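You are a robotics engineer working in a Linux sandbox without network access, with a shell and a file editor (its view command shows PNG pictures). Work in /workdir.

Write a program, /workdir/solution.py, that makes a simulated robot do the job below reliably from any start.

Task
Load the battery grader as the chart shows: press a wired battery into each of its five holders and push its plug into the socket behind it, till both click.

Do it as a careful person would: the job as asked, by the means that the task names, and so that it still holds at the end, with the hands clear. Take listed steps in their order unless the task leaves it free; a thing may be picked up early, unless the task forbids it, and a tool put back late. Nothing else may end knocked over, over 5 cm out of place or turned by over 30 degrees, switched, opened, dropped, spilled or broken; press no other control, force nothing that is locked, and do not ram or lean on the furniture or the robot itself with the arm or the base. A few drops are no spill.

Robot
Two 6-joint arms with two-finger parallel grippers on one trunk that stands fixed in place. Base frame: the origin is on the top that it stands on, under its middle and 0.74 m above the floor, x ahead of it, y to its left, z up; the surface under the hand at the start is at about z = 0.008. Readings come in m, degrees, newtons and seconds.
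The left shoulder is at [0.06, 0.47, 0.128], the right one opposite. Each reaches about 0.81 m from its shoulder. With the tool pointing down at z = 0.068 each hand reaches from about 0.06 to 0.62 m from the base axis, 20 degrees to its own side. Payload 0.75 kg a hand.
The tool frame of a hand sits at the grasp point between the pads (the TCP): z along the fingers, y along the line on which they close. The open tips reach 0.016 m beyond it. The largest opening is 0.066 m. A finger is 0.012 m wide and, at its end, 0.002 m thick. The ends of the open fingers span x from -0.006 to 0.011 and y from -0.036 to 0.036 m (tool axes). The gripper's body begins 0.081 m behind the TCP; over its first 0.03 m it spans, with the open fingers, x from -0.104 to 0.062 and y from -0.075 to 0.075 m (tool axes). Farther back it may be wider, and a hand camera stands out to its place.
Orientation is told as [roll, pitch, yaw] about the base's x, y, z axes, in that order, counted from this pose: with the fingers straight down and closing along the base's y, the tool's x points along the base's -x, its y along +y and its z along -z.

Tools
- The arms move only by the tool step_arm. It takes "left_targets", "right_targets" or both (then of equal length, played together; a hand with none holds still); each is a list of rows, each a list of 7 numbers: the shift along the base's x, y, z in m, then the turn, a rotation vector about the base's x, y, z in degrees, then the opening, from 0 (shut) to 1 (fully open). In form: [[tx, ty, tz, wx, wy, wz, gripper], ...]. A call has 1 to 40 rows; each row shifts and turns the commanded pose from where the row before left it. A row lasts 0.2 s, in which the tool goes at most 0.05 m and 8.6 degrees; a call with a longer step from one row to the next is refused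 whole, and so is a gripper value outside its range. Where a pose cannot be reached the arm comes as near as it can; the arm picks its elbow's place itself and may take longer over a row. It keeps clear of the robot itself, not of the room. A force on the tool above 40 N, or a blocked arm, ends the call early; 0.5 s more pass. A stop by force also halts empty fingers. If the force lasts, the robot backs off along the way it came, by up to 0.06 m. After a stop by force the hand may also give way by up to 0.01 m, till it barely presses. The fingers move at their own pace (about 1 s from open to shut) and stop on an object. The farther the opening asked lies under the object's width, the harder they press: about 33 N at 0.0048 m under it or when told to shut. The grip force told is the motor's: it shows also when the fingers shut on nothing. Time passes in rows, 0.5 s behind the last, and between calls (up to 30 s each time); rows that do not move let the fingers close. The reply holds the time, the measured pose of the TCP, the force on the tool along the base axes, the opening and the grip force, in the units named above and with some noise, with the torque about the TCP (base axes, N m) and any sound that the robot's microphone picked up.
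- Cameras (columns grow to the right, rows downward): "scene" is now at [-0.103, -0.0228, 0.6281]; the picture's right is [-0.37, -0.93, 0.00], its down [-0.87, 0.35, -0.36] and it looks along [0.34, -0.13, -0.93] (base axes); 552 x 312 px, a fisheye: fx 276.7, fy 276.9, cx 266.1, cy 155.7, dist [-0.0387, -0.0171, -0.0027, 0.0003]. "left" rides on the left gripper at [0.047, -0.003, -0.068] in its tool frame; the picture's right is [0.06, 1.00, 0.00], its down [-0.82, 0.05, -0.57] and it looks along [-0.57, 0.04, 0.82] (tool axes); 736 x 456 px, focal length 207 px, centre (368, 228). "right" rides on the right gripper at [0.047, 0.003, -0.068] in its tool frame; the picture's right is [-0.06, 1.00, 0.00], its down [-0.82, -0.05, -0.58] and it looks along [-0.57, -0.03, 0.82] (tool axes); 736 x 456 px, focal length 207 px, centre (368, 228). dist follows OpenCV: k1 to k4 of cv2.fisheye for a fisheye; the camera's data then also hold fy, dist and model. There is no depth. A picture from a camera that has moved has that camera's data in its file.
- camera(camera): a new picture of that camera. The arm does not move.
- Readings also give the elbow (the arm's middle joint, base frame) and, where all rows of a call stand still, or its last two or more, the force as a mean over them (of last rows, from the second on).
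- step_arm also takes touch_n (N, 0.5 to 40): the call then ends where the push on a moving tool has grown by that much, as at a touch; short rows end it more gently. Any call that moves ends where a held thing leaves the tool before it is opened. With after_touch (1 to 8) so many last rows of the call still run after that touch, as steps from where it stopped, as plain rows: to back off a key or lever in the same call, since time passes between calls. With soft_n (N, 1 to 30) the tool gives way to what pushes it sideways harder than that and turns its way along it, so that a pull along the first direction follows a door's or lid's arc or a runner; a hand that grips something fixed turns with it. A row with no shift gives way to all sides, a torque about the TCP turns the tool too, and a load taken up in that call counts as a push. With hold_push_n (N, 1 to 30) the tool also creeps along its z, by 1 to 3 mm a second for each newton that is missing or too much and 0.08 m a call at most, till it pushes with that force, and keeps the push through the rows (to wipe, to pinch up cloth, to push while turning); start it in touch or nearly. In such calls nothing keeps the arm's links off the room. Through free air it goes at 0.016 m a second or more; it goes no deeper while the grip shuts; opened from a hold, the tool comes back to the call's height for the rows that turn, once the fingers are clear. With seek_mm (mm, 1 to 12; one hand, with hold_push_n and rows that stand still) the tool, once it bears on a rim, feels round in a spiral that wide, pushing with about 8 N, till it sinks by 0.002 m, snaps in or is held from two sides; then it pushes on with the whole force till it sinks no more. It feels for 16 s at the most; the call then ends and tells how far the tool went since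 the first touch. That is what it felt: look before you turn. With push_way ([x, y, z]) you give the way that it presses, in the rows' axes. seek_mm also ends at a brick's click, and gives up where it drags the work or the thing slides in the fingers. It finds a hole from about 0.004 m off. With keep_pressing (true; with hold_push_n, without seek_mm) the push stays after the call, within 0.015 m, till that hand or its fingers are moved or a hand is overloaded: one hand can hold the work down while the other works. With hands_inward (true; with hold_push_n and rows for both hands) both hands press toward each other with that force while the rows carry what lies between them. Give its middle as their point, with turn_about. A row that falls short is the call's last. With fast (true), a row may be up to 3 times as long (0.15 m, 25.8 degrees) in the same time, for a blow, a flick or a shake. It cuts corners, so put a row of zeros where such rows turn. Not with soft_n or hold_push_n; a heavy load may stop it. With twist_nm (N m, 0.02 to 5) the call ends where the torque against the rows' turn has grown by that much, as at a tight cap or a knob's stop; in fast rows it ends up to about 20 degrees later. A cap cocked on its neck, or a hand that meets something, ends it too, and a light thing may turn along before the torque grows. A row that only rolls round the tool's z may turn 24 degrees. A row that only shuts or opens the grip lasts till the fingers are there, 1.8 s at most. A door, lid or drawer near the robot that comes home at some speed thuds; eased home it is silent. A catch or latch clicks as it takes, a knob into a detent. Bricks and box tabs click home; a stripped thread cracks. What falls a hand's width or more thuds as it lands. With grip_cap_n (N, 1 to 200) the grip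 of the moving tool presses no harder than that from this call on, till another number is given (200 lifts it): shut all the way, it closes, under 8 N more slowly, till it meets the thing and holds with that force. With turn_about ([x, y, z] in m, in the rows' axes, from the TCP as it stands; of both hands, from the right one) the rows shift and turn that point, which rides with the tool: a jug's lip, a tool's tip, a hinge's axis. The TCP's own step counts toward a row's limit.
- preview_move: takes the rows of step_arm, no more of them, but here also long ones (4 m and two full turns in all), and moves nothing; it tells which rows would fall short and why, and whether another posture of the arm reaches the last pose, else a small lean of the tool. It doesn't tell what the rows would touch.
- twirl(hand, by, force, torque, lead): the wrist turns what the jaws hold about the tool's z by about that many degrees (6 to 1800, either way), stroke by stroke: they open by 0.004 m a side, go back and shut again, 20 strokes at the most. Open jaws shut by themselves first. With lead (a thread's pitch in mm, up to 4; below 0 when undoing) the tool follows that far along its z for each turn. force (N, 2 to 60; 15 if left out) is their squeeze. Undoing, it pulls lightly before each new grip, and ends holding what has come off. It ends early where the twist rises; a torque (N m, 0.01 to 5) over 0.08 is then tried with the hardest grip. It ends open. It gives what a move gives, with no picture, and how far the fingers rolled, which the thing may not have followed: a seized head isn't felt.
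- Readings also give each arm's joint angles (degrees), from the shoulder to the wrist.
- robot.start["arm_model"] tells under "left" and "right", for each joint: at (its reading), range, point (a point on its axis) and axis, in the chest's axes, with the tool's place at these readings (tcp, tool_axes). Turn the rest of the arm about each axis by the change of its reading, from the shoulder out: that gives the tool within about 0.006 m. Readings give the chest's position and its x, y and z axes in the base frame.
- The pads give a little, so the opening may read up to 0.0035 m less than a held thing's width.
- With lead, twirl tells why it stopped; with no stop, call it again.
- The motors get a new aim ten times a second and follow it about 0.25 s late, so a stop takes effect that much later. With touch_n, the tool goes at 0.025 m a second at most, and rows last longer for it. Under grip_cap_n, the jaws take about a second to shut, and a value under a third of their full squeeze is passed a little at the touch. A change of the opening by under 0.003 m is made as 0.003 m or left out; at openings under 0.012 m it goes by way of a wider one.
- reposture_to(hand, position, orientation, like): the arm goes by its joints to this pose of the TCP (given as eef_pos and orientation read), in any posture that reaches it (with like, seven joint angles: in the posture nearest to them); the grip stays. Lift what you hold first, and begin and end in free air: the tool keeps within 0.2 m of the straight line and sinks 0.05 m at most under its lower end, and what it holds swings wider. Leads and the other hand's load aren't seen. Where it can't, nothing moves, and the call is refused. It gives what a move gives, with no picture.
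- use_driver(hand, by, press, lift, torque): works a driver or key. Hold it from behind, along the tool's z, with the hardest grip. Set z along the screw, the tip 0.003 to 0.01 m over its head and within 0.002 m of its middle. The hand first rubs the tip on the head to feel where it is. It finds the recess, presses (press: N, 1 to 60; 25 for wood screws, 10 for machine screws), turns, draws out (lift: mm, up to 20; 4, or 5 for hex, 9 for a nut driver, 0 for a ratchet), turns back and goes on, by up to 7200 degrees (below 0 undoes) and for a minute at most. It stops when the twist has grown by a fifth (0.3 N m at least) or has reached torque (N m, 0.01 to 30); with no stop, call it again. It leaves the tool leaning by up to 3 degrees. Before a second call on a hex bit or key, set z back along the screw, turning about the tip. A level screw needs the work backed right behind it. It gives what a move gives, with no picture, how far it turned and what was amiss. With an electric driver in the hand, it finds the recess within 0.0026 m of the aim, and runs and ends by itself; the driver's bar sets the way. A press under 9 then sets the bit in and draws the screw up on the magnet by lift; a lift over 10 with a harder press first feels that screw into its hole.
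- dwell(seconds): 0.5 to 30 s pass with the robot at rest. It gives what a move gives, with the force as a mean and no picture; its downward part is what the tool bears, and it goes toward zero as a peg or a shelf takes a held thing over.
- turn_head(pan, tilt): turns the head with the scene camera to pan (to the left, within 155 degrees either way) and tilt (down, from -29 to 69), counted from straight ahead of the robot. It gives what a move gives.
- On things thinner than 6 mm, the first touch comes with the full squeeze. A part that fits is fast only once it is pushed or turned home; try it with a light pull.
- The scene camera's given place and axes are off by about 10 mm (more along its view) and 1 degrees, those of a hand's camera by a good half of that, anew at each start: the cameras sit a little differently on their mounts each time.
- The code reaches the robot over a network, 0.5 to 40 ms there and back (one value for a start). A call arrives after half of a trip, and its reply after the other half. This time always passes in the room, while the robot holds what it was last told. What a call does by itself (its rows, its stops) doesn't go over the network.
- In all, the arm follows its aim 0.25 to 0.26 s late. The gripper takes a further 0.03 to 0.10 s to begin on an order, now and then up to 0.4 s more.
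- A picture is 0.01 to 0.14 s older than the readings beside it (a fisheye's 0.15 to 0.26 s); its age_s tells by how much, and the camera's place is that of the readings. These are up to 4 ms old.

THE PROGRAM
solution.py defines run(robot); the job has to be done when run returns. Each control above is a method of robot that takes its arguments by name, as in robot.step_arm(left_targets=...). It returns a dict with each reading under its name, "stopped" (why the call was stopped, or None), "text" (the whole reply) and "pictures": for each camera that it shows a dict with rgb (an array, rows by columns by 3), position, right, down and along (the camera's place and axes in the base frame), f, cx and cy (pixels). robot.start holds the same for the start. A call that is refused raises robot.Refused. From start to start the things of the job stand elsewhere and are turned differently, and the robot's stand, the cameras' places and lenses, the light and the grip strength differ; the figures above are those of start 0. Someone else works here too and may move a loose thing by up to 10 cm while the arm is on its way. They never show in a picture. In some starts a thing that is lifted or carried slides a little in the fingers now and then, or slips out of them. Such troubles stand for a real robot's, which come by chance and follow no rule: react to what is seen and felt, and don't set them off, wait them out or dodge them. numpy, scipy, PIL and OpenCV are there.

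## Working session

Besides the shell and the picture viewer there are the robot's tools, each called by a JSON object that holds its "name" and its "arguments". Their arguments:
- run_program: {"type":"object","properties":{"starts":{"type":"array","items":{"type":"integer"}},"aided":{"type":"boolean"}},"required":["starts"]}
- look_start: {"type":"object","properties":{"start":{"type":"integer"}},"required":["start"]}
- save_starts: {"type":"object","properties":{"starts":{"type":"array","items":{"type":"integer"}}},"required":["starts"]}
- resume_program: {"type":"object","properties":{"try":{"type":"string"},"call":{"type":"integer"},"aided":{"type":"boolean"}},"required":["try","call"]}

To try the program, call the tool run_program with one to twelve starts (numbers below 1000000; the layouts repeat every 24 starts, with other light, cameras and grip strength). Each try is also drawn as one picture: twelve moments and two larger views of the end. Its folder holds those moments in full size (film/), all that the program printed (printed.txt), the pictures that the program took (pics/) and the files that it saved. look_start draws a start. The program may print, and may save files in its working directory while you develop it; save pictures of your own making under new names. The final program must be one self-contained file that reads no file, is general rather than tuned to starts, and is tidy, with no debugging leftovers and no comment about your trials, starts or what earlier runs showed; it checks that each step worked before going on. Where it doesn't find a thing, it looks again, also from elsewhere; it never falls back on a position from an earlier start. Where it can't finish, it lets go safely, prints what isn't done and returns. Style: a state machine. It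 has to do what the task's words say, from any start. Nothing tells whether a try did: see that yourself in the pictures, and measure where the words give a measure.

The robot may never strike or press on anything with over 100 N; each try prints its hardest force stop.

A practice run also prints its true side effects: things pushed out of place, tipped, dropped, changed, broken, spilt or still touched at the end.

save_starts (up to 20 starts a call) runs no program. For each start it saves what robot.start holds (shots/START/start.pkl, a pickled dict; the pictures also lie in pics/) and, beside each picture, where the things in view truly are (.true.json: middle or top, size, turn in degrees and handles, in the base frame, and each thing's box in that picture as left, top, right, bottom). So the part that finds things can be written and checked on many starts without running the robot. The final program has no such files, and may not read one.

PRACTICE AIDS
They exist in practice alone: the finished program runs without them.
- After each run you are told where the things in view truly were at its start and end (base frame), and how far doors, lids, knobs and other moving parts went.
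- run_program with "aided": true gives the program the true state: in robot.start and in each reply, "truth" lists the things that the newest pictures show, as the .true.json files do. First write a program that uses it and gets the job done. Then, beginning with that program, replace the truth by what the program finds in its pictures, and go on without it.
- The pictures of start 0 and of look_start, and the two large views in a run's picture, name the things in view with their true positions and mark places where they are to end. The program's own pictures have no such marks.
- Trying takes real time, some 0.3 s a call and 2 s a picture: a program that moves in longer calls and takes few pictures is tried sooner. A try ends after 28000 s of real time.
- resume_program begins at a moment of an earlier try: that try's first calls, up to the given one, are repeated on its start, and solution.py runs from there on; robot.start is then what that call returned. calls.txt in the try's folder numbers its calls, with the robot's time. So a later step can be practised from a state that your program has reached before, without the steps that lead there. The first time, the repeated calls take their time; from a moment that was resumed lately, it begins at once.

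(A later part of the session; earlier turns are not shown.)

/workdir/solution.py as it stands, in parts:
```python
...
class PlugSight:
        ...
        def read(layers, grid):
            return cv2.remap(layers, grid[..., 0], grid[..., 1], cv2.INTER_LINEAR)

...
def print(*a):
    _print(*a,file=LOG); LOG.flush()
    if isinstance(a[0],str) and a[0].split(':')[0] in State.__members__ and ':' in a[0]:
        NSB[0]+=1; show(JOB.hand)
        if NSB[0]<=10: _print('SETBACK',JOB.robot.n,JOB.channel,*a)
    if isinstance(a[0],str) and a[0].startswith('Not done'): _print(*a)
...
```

```bash
cd /workdir && sed -n 421,830p src/e_job.py
```

```text
        if not known:
            self.loose = []
            raise Setback("no loose battery and its lead can be made out")
        battery = min(known, key=lambda one: (self.troubles_at(one), sum(one.lies_under(two) for two in known if two is not one),
                                              one.curled(), abs(one.pose[1, 3])))
        mates = [other for other in known if other.side == battery.side]
        free = [channel for channel in sorted(CHANNELS)[::SIDES[battery.side]] if channel not in self.seated][:len(mates)]
        kept = self.holders_for_curled(mates, free)
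        self.channel = kept.get(battery, min(free[::-1], key=lambda channel: (channel in kept.values(), self.failures["holder", channel] // 3)))
        self.battery = battery
        self.loose.remove(battery)
        self.take(self.hands[battery.side])
        note("chose", pp(battery.pose), battery.tail().round(3), "->", self.channel, [(i, j) for i, a in enumerate(known) for j, b in enumerate(known) if a is not b and a.lies_under(b)])
        self.bad_spots.append(battery.pose)
        tries = self.troubles_at(battery)
        return State.FETCH if tries % 3 == 0 or battery.tucked() and tries < 3 else State.PICK_CELL

    def open_strip(self):
        """The near end of a strip of bench beside the grader that is clear of the robot, the chart and the other batteries."""
        hand = self.hand
        others = [apply(other.spot, np.outer((-1, 0, 1), CELL_HALF * AHEAD)) for other in self.loose]
        others = np.vstack([np.empty((0, 3))] + others + [other.lead for other in self.loose if other.lead is not None])
        shoulder = apply(hand.stand, hand.chain.shoulder)[:2]

        def room(end):
            along, across = (others[:, :2] - end).T
            free = np.min(np.abs(across[np.abs(along - 0.13) < 0.17]), initial=0.05)
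            return min(free, np.linalg.norm(end - shoulder) - 0.18, abs(shoulder[1]) + 0.07 - abs(end[1]))

        return max((np.array([x, SIDES[hand.side] * y]) for x, least in ((-0.09, 0.26), (0.04, 0.35))
                    for y in np.arange(least, 0.44, 0.02)), key=room)

    def fetch(self):
        """Lift a battery by its lead, which pulls that straight, and lay it out on open bench."""
        need(self.channel not in self.plugged, "a battery whose plug is in cannot be taken")
        hand, lead = self.hand, self.battery.lead
        x, y = self.open_strip()

        def routes(tool, _):
            start, angles = apply(tool, TIP), tool_angles(tool)
            for share in (1, 0.5, 0):
                yield [tip_pose((*(start + min(t, share) * (lead[0] - start))[:2], z), *(angles + t * ((0, 35 * DEG, 0) - angles)))
                       for t, z in ((0, start[2] + 0.02), (0.5, 0.11), (1, 0.16), (1, TOWING[0][1]))
                       ] + [tip_pose((x + ahead, y, z), 0, min(3 * z, 35 * DEG)) for ahead, z in TOWING]

        route = self.pinch_lead([hand], self.battery.pieces, routes)
        need(hand.move(*route, pace=0.012), "the battery is caught")
        self.failures["battery"] += 1
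        self.towed_to.append(pose(None, (x + 0.11, y, 0)))
        self.release(0.024)
        return State.SURVEY

    def holding(self, cell, held):
        """The tool pose that has the battery at `cell`, rolled about its axis as far as the reach demands."""
        tools = [cell @ pose(rot((-SIDES[self.hand.side] * roll * DEG, 0, 0))) @ inv(held) for roll in range(0, 45, 3)]
        return next((tool for tool in tools if self.hand.stretch(tool) < 0.95), tools[-1])

    def laying_path(self, grasp, held):
        """Tool poses that lift a battery till its lead hangs free, set its plug on top of the grader and end over the holder.

        A battery whose plug is in already stays low.
        """
        seat = seat_pose(self.channel)
        path = [self.holding(pitched(shifted(seat, x=x, z=z), pitch * DEG), held) for x, z, pitch in LAYING]
        return [shifted(grasp, z=0.04)] + path[-2:] if self.channel in self.plugged else [shifted(grasp, z=LIFT)] + path

    def pick_cell(self):
        hand, cell = self.hand, self.battery.pose
        self.rise(hand)
        hand.opening = 0.04
        for roll, tilt in product((0, 20, -20), (15, 25, 5, -10)):
            hold = tip_pose(CELL_HOLD, 0, tilt * DEG, roll * DEG)
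            grasp, held = cell @ hold, squared(inv(hold))
            path = [shifted(grasp, z=0.12), grasp] + self.laying_path(grasp, held) + [self.holding(seat_pose(self.channel), held)]
            if is_clear(shifted(grasp, z=0.015), 0.03) and hand.reaches(*path):
                break
        else:
            return State.FETCH
        need(hand.move(shifted(grasp, z=0.12), shifted(grasp, z=0.04)), "the way to the battery is blocked")
        for opening in (0.034, 0.028):
            seen = self.see_cell(hand.look(), cell, 0.02, (cell[2, 3],))
            need(seen is not None and distance(seen, cell) < 0.02 and seen[:3, 0] @ cell[:3, 0] > 0.95,
                 "the battery is no longer where it was")
            cell, hand.opening = seen, opening
            hand.settle(shifted(cell @ hold, z=0.02), 1.5 * MM, 3)
        self.take_hold(cell @ hold, CELL_GRIP)
        self.held = squared(inv(hand.tool()) @ cell)
        return State.CARRY_CELL

    def carry_cell(self):
        hand = self.hand
        path = self.laying_path(hand.tool(), self.held)
        for poses, pace in ((path[:1], 0.012), (path[1:2], 0.025), (path[2:], 0.015)):
            need(hand.move(*poses, pace=pace), "the way to the holder is blocked")
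            need(self.holds(CELL_GRIP), "the battery has slipped out")
        return State.PRESS_CELL

    def press_cell(self):
        hand, seat = self.hand, shifted(seat_pose(self.channel), x=1 * MM)  # the arm swings back as it presses
        for _ in range(2):
            self.see_held_cell()
            hand.move(shifted(self.holding(seat, self.held), z=0.024), pace=0.015)
            self.see_held_cell()
            target, middle = self.holding(seat, self.held), self.held[:3, 3]
            need(hand.approach(shifted(target, z=0.012), middle, DOWN, 0.008), "the battery does not get over its holder")
            if hand.press(target, middle, DOWN, CELL_FORCES):
                self.seated[self.channel] = self.battery
                self.failures["battery"] = 0
                self.release(0.03)
                return State.PLAN
            self.failures["holder", self.channel] += 1
            hand.move(shifted(target, z=0.03), pace=0.015)
        raise Setback("the battery did not click into its holder")

    def check_cell(self):
        """See that a battery is still in its holder, and down at both ends."""
        self.channel = self.goal
        seat = seat_pose(self.channel)
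        self.take(self.hands_for(seat)[0])
        views = self.look_at(seat[:3, 3], STEEP[::2])
        need(views, "the holder cannot be looked at")
        spread = [1e-4, 10 * DEG, 0.3 * DEG, 2 * MM, 0.2 * MM, 5 * MM]
        fits = [Fit(view, cell_outline, view.camera, seat, spread, (12, 6, 3, 2)) for view in views]
        cell = nudged(seat, np.mean([fit.step for fit in fits], axis=0))
        lift = cell[2, 3] - seat[2, 3]
        rise = lift + max(lift, abs(cell[2, 0]) * CELL_HALF)
        note("seat", pp(inv(seat) @ cell), [fit.count for fit in fits], round(rise / MM, 1))
        if max(fit.count for fit in fits) < 32 or distance(cell, seat) > 4 * MM:
            del self.seated[self.channel]
            raise Setback("the battery has left its holder")
        if rise > (3.4 + 0.5 * self.failures["seat", self.channel]) * MM:
            self.failures["seat", self.channel] += 1
            self.mending = self.holding(cell, inv(tip_pose(CELL_HOLD, 0, 15 * DEG))), CELL_GRIP, RESEATING_FORCES
            return State.MEND
        return State.CHECK_PLUG if self.channel in self.plugged else State.FIND_PLUG

    # The plugs.

    def swing(self, tool, point, length, end):
        """Tool poses that lift a held point of the lead, unwind it over the lead's root, and lay it out to `end`.

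        A lead that strays into the lanes of others goes high, over their leads.
        """
        root = apply(seat_pose(self.channel), CELL_HALF * AHEAD)
        start, ways = apply(tool, point) - root, np.diff(self.lead[:int(length / LEAD_STEP):3], axis=0)
        angles, final = tool_angles(tool), tool_angles(end)
        angles[0] = np.unwrap(np.r_[0, np.arctan2(ways[:, 1], ways[:, 0]), angles[0]])[-1]
        passed = np.vstack([AHEAD, self.lead[3:int(length / LEAD_STEP)] - root, start])
        bearing = np.unwrap(np.arctan2(passed[:, 1], passed[:, 0]))[-1]
        strays = np.abs(np.clip(self.lead[:, 1], CHANNEL_Y[-1], CHANNEL_Y[0]) - root[1]).max() > LANE
        summit = length * np.array((0.38, 0, 0.7) if strays else (0.7, 0, 0.46))
        path = [shifted(tool, *(-0.006 * unit(start[:2])), 0.012)]
        for t in np.linspace(1, 0, int(max(abs(angles[0]), abs(bearing)) / 0.5) + 2):
            turn = tip_pose(root, *(final + t * (angles - final)))[:3, :3]
            path.append(pose(turn, root + rot((0, 0, t * bearing)) @ summit - turn @ point))
        return path + [end]

    def plugging_path(self, hand, plug, held):
        """Tool poses that bring a plug to the front of its socket.

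        It comes in from the top of the grader and a little askew, so that the lead bows away from the middle.
        """
        y, side = CHANNEL_Y[self.channel], 1 if self.channel < 3 else -1
        top, *way = [pitched(flat_pose((x, y + side * aside, z), side * yaw * DEG), pitch * DEG) @ inv(held) for x, aside, z, yaw, pitch in PLUGGING]
        on_top = plug[0, 3] > PANEL_X - 0.01 and abs(plug[1, 3] - y) < LANE and plug[2, 3] > TOP_Z and plug[0, 0] > 0.5
        lift = [shifted(plug, -0.006, 0, 0.012) @ inv(held)] if on_top else self.swing(plug @ inv(held), held[:3, 3], LEAD_LENGTH, top)
        return list(map(hand.leaning, lift + way))

    def find_plug(self):
        """Follow a seated battery's lead to its plug."""
        seat, home = seat_pose(self.channel), socket_pose(self.channel)
        self.take(self.hands_for(home)[0])
        curled = self.seated[self.channel].tail()[0] < 0.12
        self.views = self.look_at((0.05, seat[1, 3], PLATE_Z), STEEP) if curled else self.look_at((0.15, seat[1, 3], TOP_Z), SLANT)
        need(len(self.views) > 1, "the lead cannot be looked at")
        for stations in (None, STEEP, SLANT):
            if stations:
                self.views += self.look_at(self.lead[-1], stations)
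            traces = self.follow_lead(self.views, seat, [seat_pose(other) for other in self.seated if abs(other - self.channel) == 1])
            self.plug, score, self.lead = locate_plug(self.views, traces)
            note("plug", len(self.views), pp(self.plug), round(score))
            keep("plug", self.plug, self.views)
            if np.linalg.norm(apply(self.plug, NOSE_TIP) - apply(home, PLUG_NOSE[0] * AHEAD)) < 4 * MM and self.plug[0, 0] > 0.95:
                return State.CHECK_PLUG
            foreign = any(np.linalg.norm(between(socket_pose(other), self.plug)[3:]) < 0.012 for other in self.plugged)
            if score > (55 if stations is None else 42) and not foreign and belongs(self.views, self.plug, self.lead):
                return State.RELAY if self.failures["in a row", self.goal] > 1 else State.PICK_PLUG
        self.plug, self.lead = None, traces[0][0]
        return State.RELAY

    def relay(self):
        """Lay a lead whose plug cannot be taken straight ahead, up to the top of the grader."""
        root = apply(seat_pose(self.channel), CELL_HALF * AHEAD)
        self.failures["in a row", self.goal] = 0

        def routes(tool, length):
            for height, tilt in product((0.048, 0.06), (20, 0, 35)):
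                place = root + 0.91 * length * unit(np.array([0.11, 0, height]))
                yield self.swing(tool, TIP - (0, 0, 0.005), length, tip_pose(place, 0, tilt * DEG))

        fixed = [trace_lead(self.views, seat_pose(other))[0][0] for other in self.plugged]
        route = self.pinch_lead(self.hands_for(socket_pose(self.channel)), lone_pieces(self.views, self.lead, fixed), routes)
        need(self.hand.move(*route[:-1], pace=0.012) and self.hand.move(route[-1], pace=0.008), "the lead is caught")
        self.failures[self.goal] += 1
        self.release(0.024)
        return State.CHECK_CELL if self.failures[self.goal] < TRIES else State.PLAN

    def roll_cell(self):
        """Roll a battery in its holder, which turns its plug flat by way of the lead."""
        seat, angle = seat_pose(self.channel), twist(self.plug)
        hand, hold = self.hands_for(seat)[0], tip_pose((0.002, 0, -0.001), 0, 22 * DEG)
        rolls = [roll for roll in np.arange(-21, 22, 3) * DEG if hand.stretch(rolled(seat, roll) @ hold) < 0.96]
        rolls = sorted(rolls, key=abs)[:round(abs(angle) / (3 * DEG)) + 1]
        tools = [rolled(seat, roll) @ hold for roll in sorted(rolls, key=lambda roll: -angle * roll)]
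        self.failures["roll", self.channel] += 1
        if len(tools) > 2 and self.come_near(hand, tools[0], 0.025, tools[1:]):
            hand.find_grader(hand.look())
            self.take_hold(tools[0], CELL_GRIP)
            hand.move(*tools[1::2], tools[-1])
            self.press_home(RESEATING_FORCES)
            self.release(0.025)
        return State.CHECK_CELL

    def come_to_plug(self):
        """Bring a hand close to the best grasp on the plug that it can carry on from. Gives that grasp, or None."""
        home = socket_pose(self.channel)
        for (plug, angles), hand in product(plug_grasps(self.plug), self.hands_for(home)):
            hold = plug_hold(plug, angles)
            grasp, held = plug @ hold, squared(inv(hold))
            path = self.plugging_path(hand, grasp @ held, held)
            if (is_clear(grasp, 0.021, self.plugged) and can_carry(hand, [grasp] + path) and hand.can_link([home @ inv(held)])
                    and self.come_near(hand, grasp, 0.03, path)):
                return plug, angles, hold
        return None

    def see_plug(self, guess, doubt):
        """The pose of the plug before the open fingers."""
        view = self.hand.look()
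        self.hand.find_grader(view)
        plug, score = fit_plug(sights_of([view], (2, 1.3, 0.8)), guess, np.r_[5 * DEG, doubt, 5 * DEG, [1.5 * MM] * 3])
        note("pregrasp", pp(plug), round(score))
        keep("pregrasp", plug, [view])
        need(score > 12, "the plug is no longer where it was")
        return plug

    def pick_plug(self):
        for _ in range(2):
            if self.plug[2, 3] > TOP_Z and abs(twist(self.plug)) > 20 * DEG and self.failures["roll", self.channel] < 6:
                return State.ROLL_CELL
            grasp = self.come_to_plug()
            if grasp is None:
                return State.RELAY
            guess, angles, hold = grasp
            self.plug = self.see_plug(guess, 10 * DEG)
            askew = angles[::2].any() and np.linalg.norm(between(guess, self.plug)[:3]) > 10 * DEG
            if not askew and self.hand.can_link([self.plug @ hold]):
                break
        hand = self.hand
        hand.opening = 0.022
        for _ in range(3):
            hand.settle(drawn_back(self.plug @ hold, 0.008), 1 * MM, 4)
            guess, self.plug = self.plug, self.see_plug(self.plug, 5 * DEG)
            if np.linalg.norm(apply(self.plug @ hold, TIP) - apply(guess @ hold, TIP)) < 2.5 * MM:
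                break
        plug = self.plug
        deeper = plug_hold(plug, angles)
        self.take_hold(plug @ (hold if deeper is None else deeper), PLUG_GRIP)
        note("width", hand.value("width"), (angles / DEG).round(), (apply(inv(plug), hand.tip()) / MM).round(1))
        self.held = squared(inv(hand.tool()) @ plug)
        return State.CARRY_PLUG

    def carry_plug(self):
        hand = self.hand
        *over, front = self.plugging_path(hand, hand.tool() @ self.held, self.held)
        need(hand.move(*over, pace=0.012) and hand.settle(over[-1], 4 * MM, 3) and hand.move(front, pace=0.012),
             "the way to the socket is blocked")
        self.held, self.touches = self.see_held_plug().pose, 0
        return State.TOUCH_PANEL

    def nose_at(self, depth, height=0):
        """The tool pose that has the plug's nose that deep in the panel and that far over the socket's middle."""
        return shifted(socket_pose(self.channel), x=PLUG_BODY[1, 0] - NOSE_TIP[0] + depth, z=height) @ inv(self.held)

    def touch_panel(self):
        """A picture tells only along which ray the plug's tip lies; a light touch over the socket tells how far.

        The tip counts as seen only before the plain yellow between the hole and the mark's upper edge.
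        """
        hand, nose = self.hand, apply(self.held, NOSE_TIP)
        self.touches += 1
        need(self.touches < 5, "the plug does not click into its socket")
        need(hand.approach(self.nose_at(-0.003, 0.0047), nose, AHEAD, 0.010), "the plug does not get to the panel")
        hand.press(self.nose_at(0.005, 0.0047), nose, AHEAD, TOUCH_FORCES, stay=True)
        fit = self.see_held_plug()
        on_yellow = np.count_nonzero(fit.matched[:, 9] == SHADED_YELLOW) >= 8
        held = fit.pose if on_yellow else pitched(self.held, 6 * DEG)
        eye, edge = apply(hand.tool(), hand.mount[:3, 3]), apply(hand.tool() @ held, PLUG_NOSE[1] * (1, 0, 1))
        shift = (edge - eye) * (PANEL_X - edge[0]) / (edge - eye)[0]
        note("touch", (shift / MM).round(1), round(((edge + shift)[2] - SOCKET_Z) / MM, 1))
        self.held = shifted(held, *(hand.tool()[:3, :3].T @ shift))
        hand.relax()
        need(np.linalg.norm(shift) < 0.007, "the plug does not touch the panel where it should")
        need(is_clear(self.nose_at(0.003), 0.011), "the fingers hold the plug too near to its nose")
        return State.PUSH_PLUG if on_yellow and (edge + shift)[2] > SOCKET_Z + 4.4 * MM else State.TOUCH_PANEL

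    def push_plug(self):
        """Push a plug till it clicks. One that comes away at a light pull is aimed anew; one that sticks is left in."""
        hand, nose = self.hand, apply(self.held, NOSE_TIP)
        need(hand.approach(self.nose_at(-0.001), nose, AHEAD, 0.012), "the plug does not get to its socket")
        if hand.press(self.nose_at(0.007), nose, AHEAD, PLUG_FORCES, entered=6.3 * MM):
            self.plugged.add(self.channel)
            self.clicked.add(self.channel)
            self.failures[self.goal] = min(self.failures[self.goal], TRIES - 3)
            self.release(0.022)
            return State.PLAN
        hand.move(self.nose_at(-0.012), pace=0.01)
        if apply(hand.tool(), nose)[0] < PANEL_X - 2 * MM:
            self.held = self.see_held_plug().pose
            return State.TOUCH_PANEL
        hand.relax()
        self.release(0.022)
        return State.CHECK_PLUG

    def check_plug(self):
        """See from above that a plug is all the way in its socket. It must have clicked, too."""
        home = socket_pose(self.channel)
        views = self.look_at(home[:3, 3], OVERHEAD)
        need(views, "the socket cannot be looked at")
        gap, score = plug_gap(views, home)
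        note("gap", gap / MM, round(score), [plug_gap([view], home)[0] / MM for view in views])
        keep("home", home, views)
        if score < -5 * len(views):
            self.plugged.discard(self.channel)
            self.clicked.discard(self.channel)
        need(score > 8 * len(views), "the plug is not seen in its socket")
        self.plugged.add(self.channel)
        if gap > 3 * MM or self.channel not in self.clicked:
            self.mending = shifted(home, x=-gap) @ tip_pose((0.007, 0, -0.0045), 0, 30 * DEG), PLUG_GRIP, PLUG_FORCES
            return State.MEND
        self.checked.add(self.channel)
        return State.PLAN

    # Setbacks, and the end.

    def mend(self):
        """Take hold of a battery or a plug that stands a little out of its place, and press it home."""
        tool, widths, forces = self.mending
        opening = widths[0] + 0.013
        self.checked.clear()
        need(any(self.come_near(hand, tool, opening, []) for hand in self.hands_for(tool)), "it is out of reach")
        self.hand.find_grader(self.hand.look())
        self.take_hold(tool, widths)
        if self.press_home(forces) and forces is PLUG_FORCES:
            self.clicked.add(self.channel)
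        self.failures[self.goal] += 1
        self.release(opening)
        return State.PLAN

    def finish(self):
        for hand in self.hands.values():
            self.park(hand)
        for channel in sorted(set(CHANNELS) - self.checked):
            lack = ("has no battery" if channel not in self.seated else "is not plugged in" if channel not in self.plugged
                    else "could not be confirmed by sight")
            print(f"Not done: CH {channel + 1} {lack}.")

    def let_go(self):
        """Set down what the hand holds, a battery on its holder or on the bench and a plug on top of the grader, and draw back."""
        hand = self.hand
        hand.relax()
        if self.held is not None and self.holds(CELL_GRIP):
            place = self.holding(shifted(seat_pose(self.channel), z=0.008), self.held)
            if np.linalg.norm(apply(place, TIP) - hand.tip()) > 0.04 and self.channel not in self.plugged:
                place = flat_pose((*self.open_strip() + (0.03, 0), CELL_R + 0.001), 0) @ inv(self.held)
                self.rise(hand, LIFT)
                hand.move(*(shifted(place, x=x, z=z) for x, z in ((0.1, LIFT), (0.08, 0.12), (0, 0.02))), pace=0.02)
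            hand.settle(place, 1.5 * MM, 3)
        elif self.held is not None and self.holds(PLUG_GRIP):
            y = CHANNEL_Y[self.channel]
            way = [pitched(flat_pose((x, y, z), 0), pitch * DEG) @ inv(self.held)
                   for x, z, pitch in ((0.085, 0.04, 0), (0.09, 0.075, 10), (0.147, 0.074, 20))]
            hand.move(*way, pace=0.012)
            hand.settle(way[-1], 3 * MM, 2)
        elif hand.opening == 0 and self.goal == "battery":
            hand.move(tip_pose((*hand.tip()[:2], ground(hand.tip(), 0.05) + 0.03)), pace=0.015)
        self.release(max(hand.opening, 0.028))
        self.rise(hand)

    def step(self, state):
        """Run one state, and give the next."""
        try:
            return getattr(self, state.name.lower())()
        except (Setback, self.robot.Refused) as trouble:
            print(f"{state.name}: {trouble}")
            self.failures.update([self.goal, ("in a row", self.goal)])
            self.let_go()
            if self.goal == "setup":
                return State.FIND_GRADER if self.failures["setup"] < TRIES else State.FINISH
            return State.PLAN


def run(robot):
    job, state = Job(robot), State.FIND_GRADER
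    while state is not None:
        state = job.step(state)
```

```bash
cd /workdir && cat dev/sub.py && cat > dev/final.py <<'EOF'
import glob, re, ast, sys, collections
text = "".join(open(f).read() for f in sorted(glob.glob("/workdir/src/[a-e]_*.py")))
text = "".join(l for l in text.splitlines(True) if not re.match(r"\s*(note|keep|TRAIL\.append)\(", l))
out = sys.argv[1] if len(sys.argv) > 1 else "/workdir/solution.py"
open(out, "w").write(text)
tree = ast.parse(text)
words = collections.Counter(re.findall(r"[A-Za-z_]\w*", text))
defined = set()
for node in ast.walk(tree):
    if isinstance(node, (ast.FunctionDef, ast.ClassDef)): defined.add(node.name)
    elif isinstance(node, ast.Name) and isinstance(node.ctx, ast.Store): defined.add(node.id)
    elif isinstance(node, ast.Attribute) and isinstance(node.ctx, ast.Store): defined.add(node.attr)
    elif isinstance(node, ast.alias): defined.add(node.asname or node.name)
    elif isinstance(node, ast.arg): defined.add(node.arg)
    elif isinstance(node, ast.ExceptHandler) and node.name: defined.add(node.name)
print("once:", sorted(n for n in defined if words[n] == 1))
import builtins
print("undefined:", {n.id for n in ast.walk(tree) if isinstance(n, ast.Name) and n.id not in defined and not hasattr(builtins, n.id)})
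for fn in ast.walk(tree):
    if isinstance(fn, ast.FunctionDef):
        st = {n.id for n in ast.walk(fn) if isinstance(n, ast.Name) and isinstance(n.ctx, ast.Store)} | {a.arg for a in fn.args.args}
        ld = {n.id for n in ast.walk(fn) if isinstance(n, ast.Name) and isinstance(n.ctx, ast.Load)}
        if st - ld - {"_", "self"}: print("unused in", fn.name, st - ld - {"_", "self"})
stored = {n.attr for n in ast.walk(tree) if isinstance(n, ast.Attribute) and isinstance(n.ctx, ast.Store)}
loaded = {n.attr for n in ast.walk(tree) if isinstance(n, ast.Attribute) and isinstance(n.ctx, ast.Load)}
print("attributes never read:", stored - loaded)
lines = text.splitlines()
print(len(lines), "lines; over 120:", sum(len(l) > 120 for l in lines), "over 130:", sum(len(l) > 130 for l in lines), "max", max(map(len, lines)))
EOF
python3 dev/final.py /tmp/final.py; awk 'length>120{print FILENAME":"FNR": "$0}' src/*.py | grep -v 'note(' | wc -l; python3 -c "import black" ; python3 -c "import yapf"; python3 -c "import autopep8"
```

```text
def sub(p,*pairs):
    s=open(p).read()
    for a,b in pairs:
        if isinstance(a,tuple):
            i=s.index(a[0]); j=s.index(a[1],i); s=s[:i]+b+s[j:]
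        else:
            assert s.count(a)==1,(p,a,s.count(a)); s=s.replace(a,b)
    open(p,'w').write(s)
once: ['calibrate', 'carry_cell', 'carry_plug', 'check_cell', 'check_plug', 'choose', 'fetch', 'find_plug', 'finish', 'inspect', 'mend', 'pick_cell', 'pick_plug', 'press_cell', 'push_plug', 'relay', 'roll_cell', 'touch_panel']
undefined: set()
unused in blobs {'count'}
attributes never read: set()
2005 lines; over 120: 64 over 130: 23 max 149
64Traceback (most recent call last):
  File "<string>", line 1, in <module>
    import black
ModuleNotFoundError: No module named 'black'
Traceback (most recent call last):
  File "<string>", line 1, in <module>
    import yapf
ModuleNotFoundError: No module named 'yapf'
Traceback (most recent call last):
  File "<string>", line 1, in <module>
    import autopep8
ModuleNotFoundError: No module named 'autopep8'
```

```bash
cd /workdir && awk 'length>120{print substr(FILENAME,5,5)":"FNR":"$0}' src/*.py | grep -v 'note('
```

```text
a_hea:48:BODY_CORNERS = np.array([(30, 80, -78), (-30, 80, -78), (30, 80, -110), (62, 15, -58), (-104, 25, -85), (-104, 25, -130)]) * MM
a_hea:172:    holder = (np.abs(x) < HOLDER_HALF[0] + margin) & (np.abs(y[..., None] - CHANNEL_Y).min(axis=-1) < HOLDER_HALF[1] + margin)
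a_hea:183:    rings = np.array([[(x, opening / 2 + y, z) for x in (low, high) for y in (0, thick)] for z, low, high, thick in FINGER_SECTIONS])
a_hea:187:    on_plug = any(np.all(np.abs(apply(inv(socket_pose(channel)), points) - (0.007, 0, -0.01)) < (0.012, 0.008, 0.016), axis=1).any()
b_vis:76:    lambda inside, outside: (yellowness(inside) > np.maximum(yellowness(outside), 0.12) + 0.15) & (grey(outside) > 0.6 * grey(inside)),
b_wle:17:    return np.dstack([np.where(hidden, 0, odds) for hidden in (view.cover, view.cover | blue & (odds < 0))]).astype(np.float32)
b_wle:59:        gain = np.sum(odds, axis=0) / np.maximum(seen, 2) - 0.25 * (seen == 0) + 0.5 * np.minimum(np.min(odds, axis=0), 0)
b_wle:65:        total = (scores[:, None] + gain - inside - 2 * sunk - np.log1p((np.linalg.norm(BENDS, axis=1) / (25 * DEG)) ** 2)).ravel()
b_wle:68:        bins = (np.round(np.c_[ends[order] / size, turned[order] * 2]).astype(np.int64) @ 1000 ** np.arange(6) for size in (1.2 * MM, 5 * MM))
b_wle:97:    """The pieces of a lead that have no other strand close beside or over them, from its far end back: (length up to it, pose)."""
b_wle:99:    beside = MM * np.array([[(x, side * y, z) for x in (-4, 0, 4)] for side in (1, -1) for y in (6, 7.5, 9, 10.5) for z in (-5, -2.5, 0)])
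b_xpl:56:            return np.clip(self.view.pixels(points @ turns.transpose(0, 2, 1) + places[:, None]), -9, 9999).astype(np.float32)
b_xpl:70:        weight = unhidden(points, eyes, front) * read(self.layers, grid)[..., 3] * np.where(facing > 0, np.minimum(facing / 0.3, 1), 1)
b_xpl:71:        total = np.sum(weight * size * (np.log((across + 0.008) / (along + 0.008)) + 0.3 * np.log1p(across / 0.008) - 0.4), axis=1)
b_xpl:84:    plug's middle and shifts, in its own axes. A steep pose counts less, as it is mostly the mirror image of a flatter one.
b_xpl:99:            scatter = random.multivariate_normal(np.zeros(6), np.cov(elite.T) / 3 + (0.04 * blur) ** 2 * np.eye(6), count)
b_xpl:113:    scores = sum(PlugSight(view, 1).scores(turns, places, PLUG_NOSE[0, 0] + MM / 10).reshape(-1, 3).max(axis=1) for view in views)
b_xpl:118:    """The edges of a plug between the fingers, seen from behind: its front before a socket's mark or hole, its rear, the lead's root."""
b_xpl:123:    segments = [(*tip, SHADED_YELLOW, 14), (*tip, DARK, 8), (ROOT_CORNER * (1, -0.64, 1), ROOT_CORNER * (1, 0.64, 1), -DOWN, DARK, 6)]
b_xpl:133:    """The fit of a plug between the fingers that finds the most edges and strays least from a guess in the tool frame."""
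b_xpl:139:    starts = [pitched(guess, pitch * DEG) @ pose(None, (x * MM, 0, z * MM)) for x, z in shifts for pitch in range(-24, 24, 8)]
b_xpl:140:    return max((Fit(view, held_plug_outline, mount, start, spread, (5, 3, 2), PLUG_BODY.mean(axis=0)) for start in starts), key=score)
b_xpl:147:    views = sorted(views, key=lambda view: np.linalg.norm(view.camera[:3, 3] - lead[-1]) - view.shows(around).mean())[:3]
b_xpl:152:    fits = [(*fit_plug(coarse, rolled(end, roll * DEG), spread, 250), lead) for lead, end in zip(leads, ends) for roll in (0, 60, -60)]
b_xpl:153:    fits = [(*fit_plug(fine, plug, spread / 2, 500), lead) for plug, _, lead in sorted(fits, key=lambda fit: -fit[1])[:3]]
c_arm:170:        """A world pose, leant about a place or its fingertips as far toward the shoulder as the arm's length demands."""
c_arm:173:        leant = [pose(turn, place - turn @ place) @ target for turn in map(rot, np.outer(np.arange(0, 42, 3) * DEG, axis))]
c_arm:187:        """A picture of a place from a world pose, or from as near to it as the arm's length allows; None if it can't go."""
c_arm:292:            if joints is None or not self.chain.is_supple(joints) or last is not None and np.abs(joints - last).max() > 150 * DEG:
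c_arm:355:        self.reply = self.robot.reposture_to(hand=self.side, position=frame[:3, 3].tolist(), orientation=orientation.tolist(),
e_job:4:State = Enum("State", "FIND_GRADER CALIBRATE PLAN SURVEY INSPECT CHOOSE FETCH PICK_CELL CARRY_CELL PRESS_CELL CHECK_CELL "
e_job:16:    (0, 0), (0, 0), (3, 0), (7, 0), (11, 0), (15, 0), (20, 0), (16, 12), (21, 12), (16, -12), (21, -12), (25, 0), (31, 0))])
e_job:22:LAYING = ((0.055, 0.18, 15), (0.055, 0.15, 15), (0.028, 0.125, 15), (0.003, 0.085, 10), (-0.003, 0.045, 0), (0, 0.025, 0))
e_job:24:PLUGGING = ((0.142, 0, 0.08, 0, 15), (0.125, 0.008, 0.078, -20, 15), (0.082, 0.008, 0.07, -20, 5), (0.078, 0, 0.04, 0, 0))
e_job:54:    return next((hold for hold in holds if is_clear(plug @ hold, 0.021) and is_clear(drawn_back(plug @ hold, 0.02), 0.03)), None)
e_job:58:    """The ways to take a plug so that it can be pushed home, the best first: its pose, either side up, and the tool's angles on it."""
e_job:64:            cost = np.abs(np.subtract(angles, (0, 30, 0))) @ (0.12, 0.2, 0.25) + max(lean - 55, 0) / 5 + apply(hold, TIP)[2] / MM
e_job:74:        tools = (drawn_back(hand.leaning(tip_pose(place, heading(piece), tilt, roll)), -depth * MM) for depth in (5, 3, 1.3))
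e_job:75:        tool = next((tool for tool in tools if is_clear(tool, 0.014, plugged) and is_clear(drawn_back(tool, 0.02), 0.02)), None)
e_job:81:    """Whether a shut hand can go on from a grasp, the first of these tool poses, and is clear once it has lifted off."""
e_job:172:        """Pinch the first piece of a lead at which there is room and reach, lift it, and give a route to carry it along."""
e_job:333:            for place, yaw, tilt in (((0.02, 0.12, 0.08), -0.5, 0.3), ((0, 0.10, 0.06), 0, 0), ((0.06, 0.08, 0.06), 0, 0.6)):
e_job:339:        """Batteries come first, then the plugs, those of curled leads first and from the top down, and last a look at each channel."""
e_job:348:            stack = {channel: (index + 1) * battery.curled() for index, (channel, battery) in enumerate(self.seated.items())}
e_job:376:                            and abs(known.spot[:3, 0] @ spot[:3, 0]) > 0.99), Battery(spot, self.hands_for(spot)[0].side)) for spot in spots]
e_job:403:        """The holders from which curled leads put their plugs on the most open ground and do not cross, for each such battery."""
e_job:412:            holders.append(min((channel for channel in free if channel not in holders), key=lambda channel: cost(battery, channel)))
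e_job:424:        battery = min(known, key=lambda one: (self.troubles_at(one), sum(one.lies_under(two) for two in known if two is not one),
e_job:427:        free = [channel for channel in sorted(CHANNELS)[::SIDES[battery.side]] if channel not in self.seated][:len(mates)]
e_job:429:        self.channel = kept.get(battery, min(free[::-1], key=lambda channel: (channel in kept.values(), self.failures["holder", channel] // 3)))
e_job:439:        """The near end of a strip of bench beside the grader that is clear of the robot, the chart and the other batteries."""
e_job:462:                yield [tip_pose((*(start + min(t, share) * (lead[0] - start))[:2], z), *(angles + t * ((0, 35 * DEG, 0) - angles)))
e_job:479:        """Tool poses that lift a battery till its lead hangs free, set its plug on top of the grader and end over the holder.
e_job:494:            path = [shifted(grasp, z=0.12), grasp] + self.laying_path(grasp, held) + [self.holding(seat_pose(self.channel), held)]
e_job:525:            need(hand.approach(shifted(target, z=0.012), middle, DOWN, 0.008), "the battery does not get over its holder")
e_job:584:        top, *way = [pitched(flat_pose((x, y + side * aside, z), side * yaw * DEG), pitch * DEG) @ inv(held) for x, aside, z, yaw, pitch in PLUGGING]
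e_job:586:        lift = [shifted(plug, -0.006, 0, 0.012) @ inv(held)] if on_top else self.swing(plug @ inv(held), held[:3, 3], LEAD_LENGTH, top)
e_job:594:        self.views = self.look_at((0.05, seat[1, 3], PLATE_Z), STEEP) if curled else self.look_at((0.15, seat[1, 3], TOP_Z), SLANT)
e_job:599:            traces = self.follow_lead(self.views, seat, [seat_pose(other) for other in self.seated if abs(other - self.channel) == 1])
e_job:603:            if np.linalg.norm(apply(self.plug, NOSE_TIP) - apply(home, PLUG_NOSE[0] * AHEAD)) < 4 * MM and self.plug[0, 0] > 0.95:
e_job:622:        route = self.pinch_lead(self.hands_for(socket_pose(self.channel)), lone_pieces(self.views, self.lead, fixed), routes)
e_job:651:            if (is_clear(grasp, 0.021, self.plugged) and can_carry(hand, [grasp] + path) and hand.can_link([home @ inv(held)])
e_job:783:            lack = ("has no battery" if channel not in self.seated else "is not plugged in" if channel not in self.plugged
e_job:788:        """Set down what the hand holds, a battery on its holder or on the bench and a plug on top of the grader, and draw back."""
```

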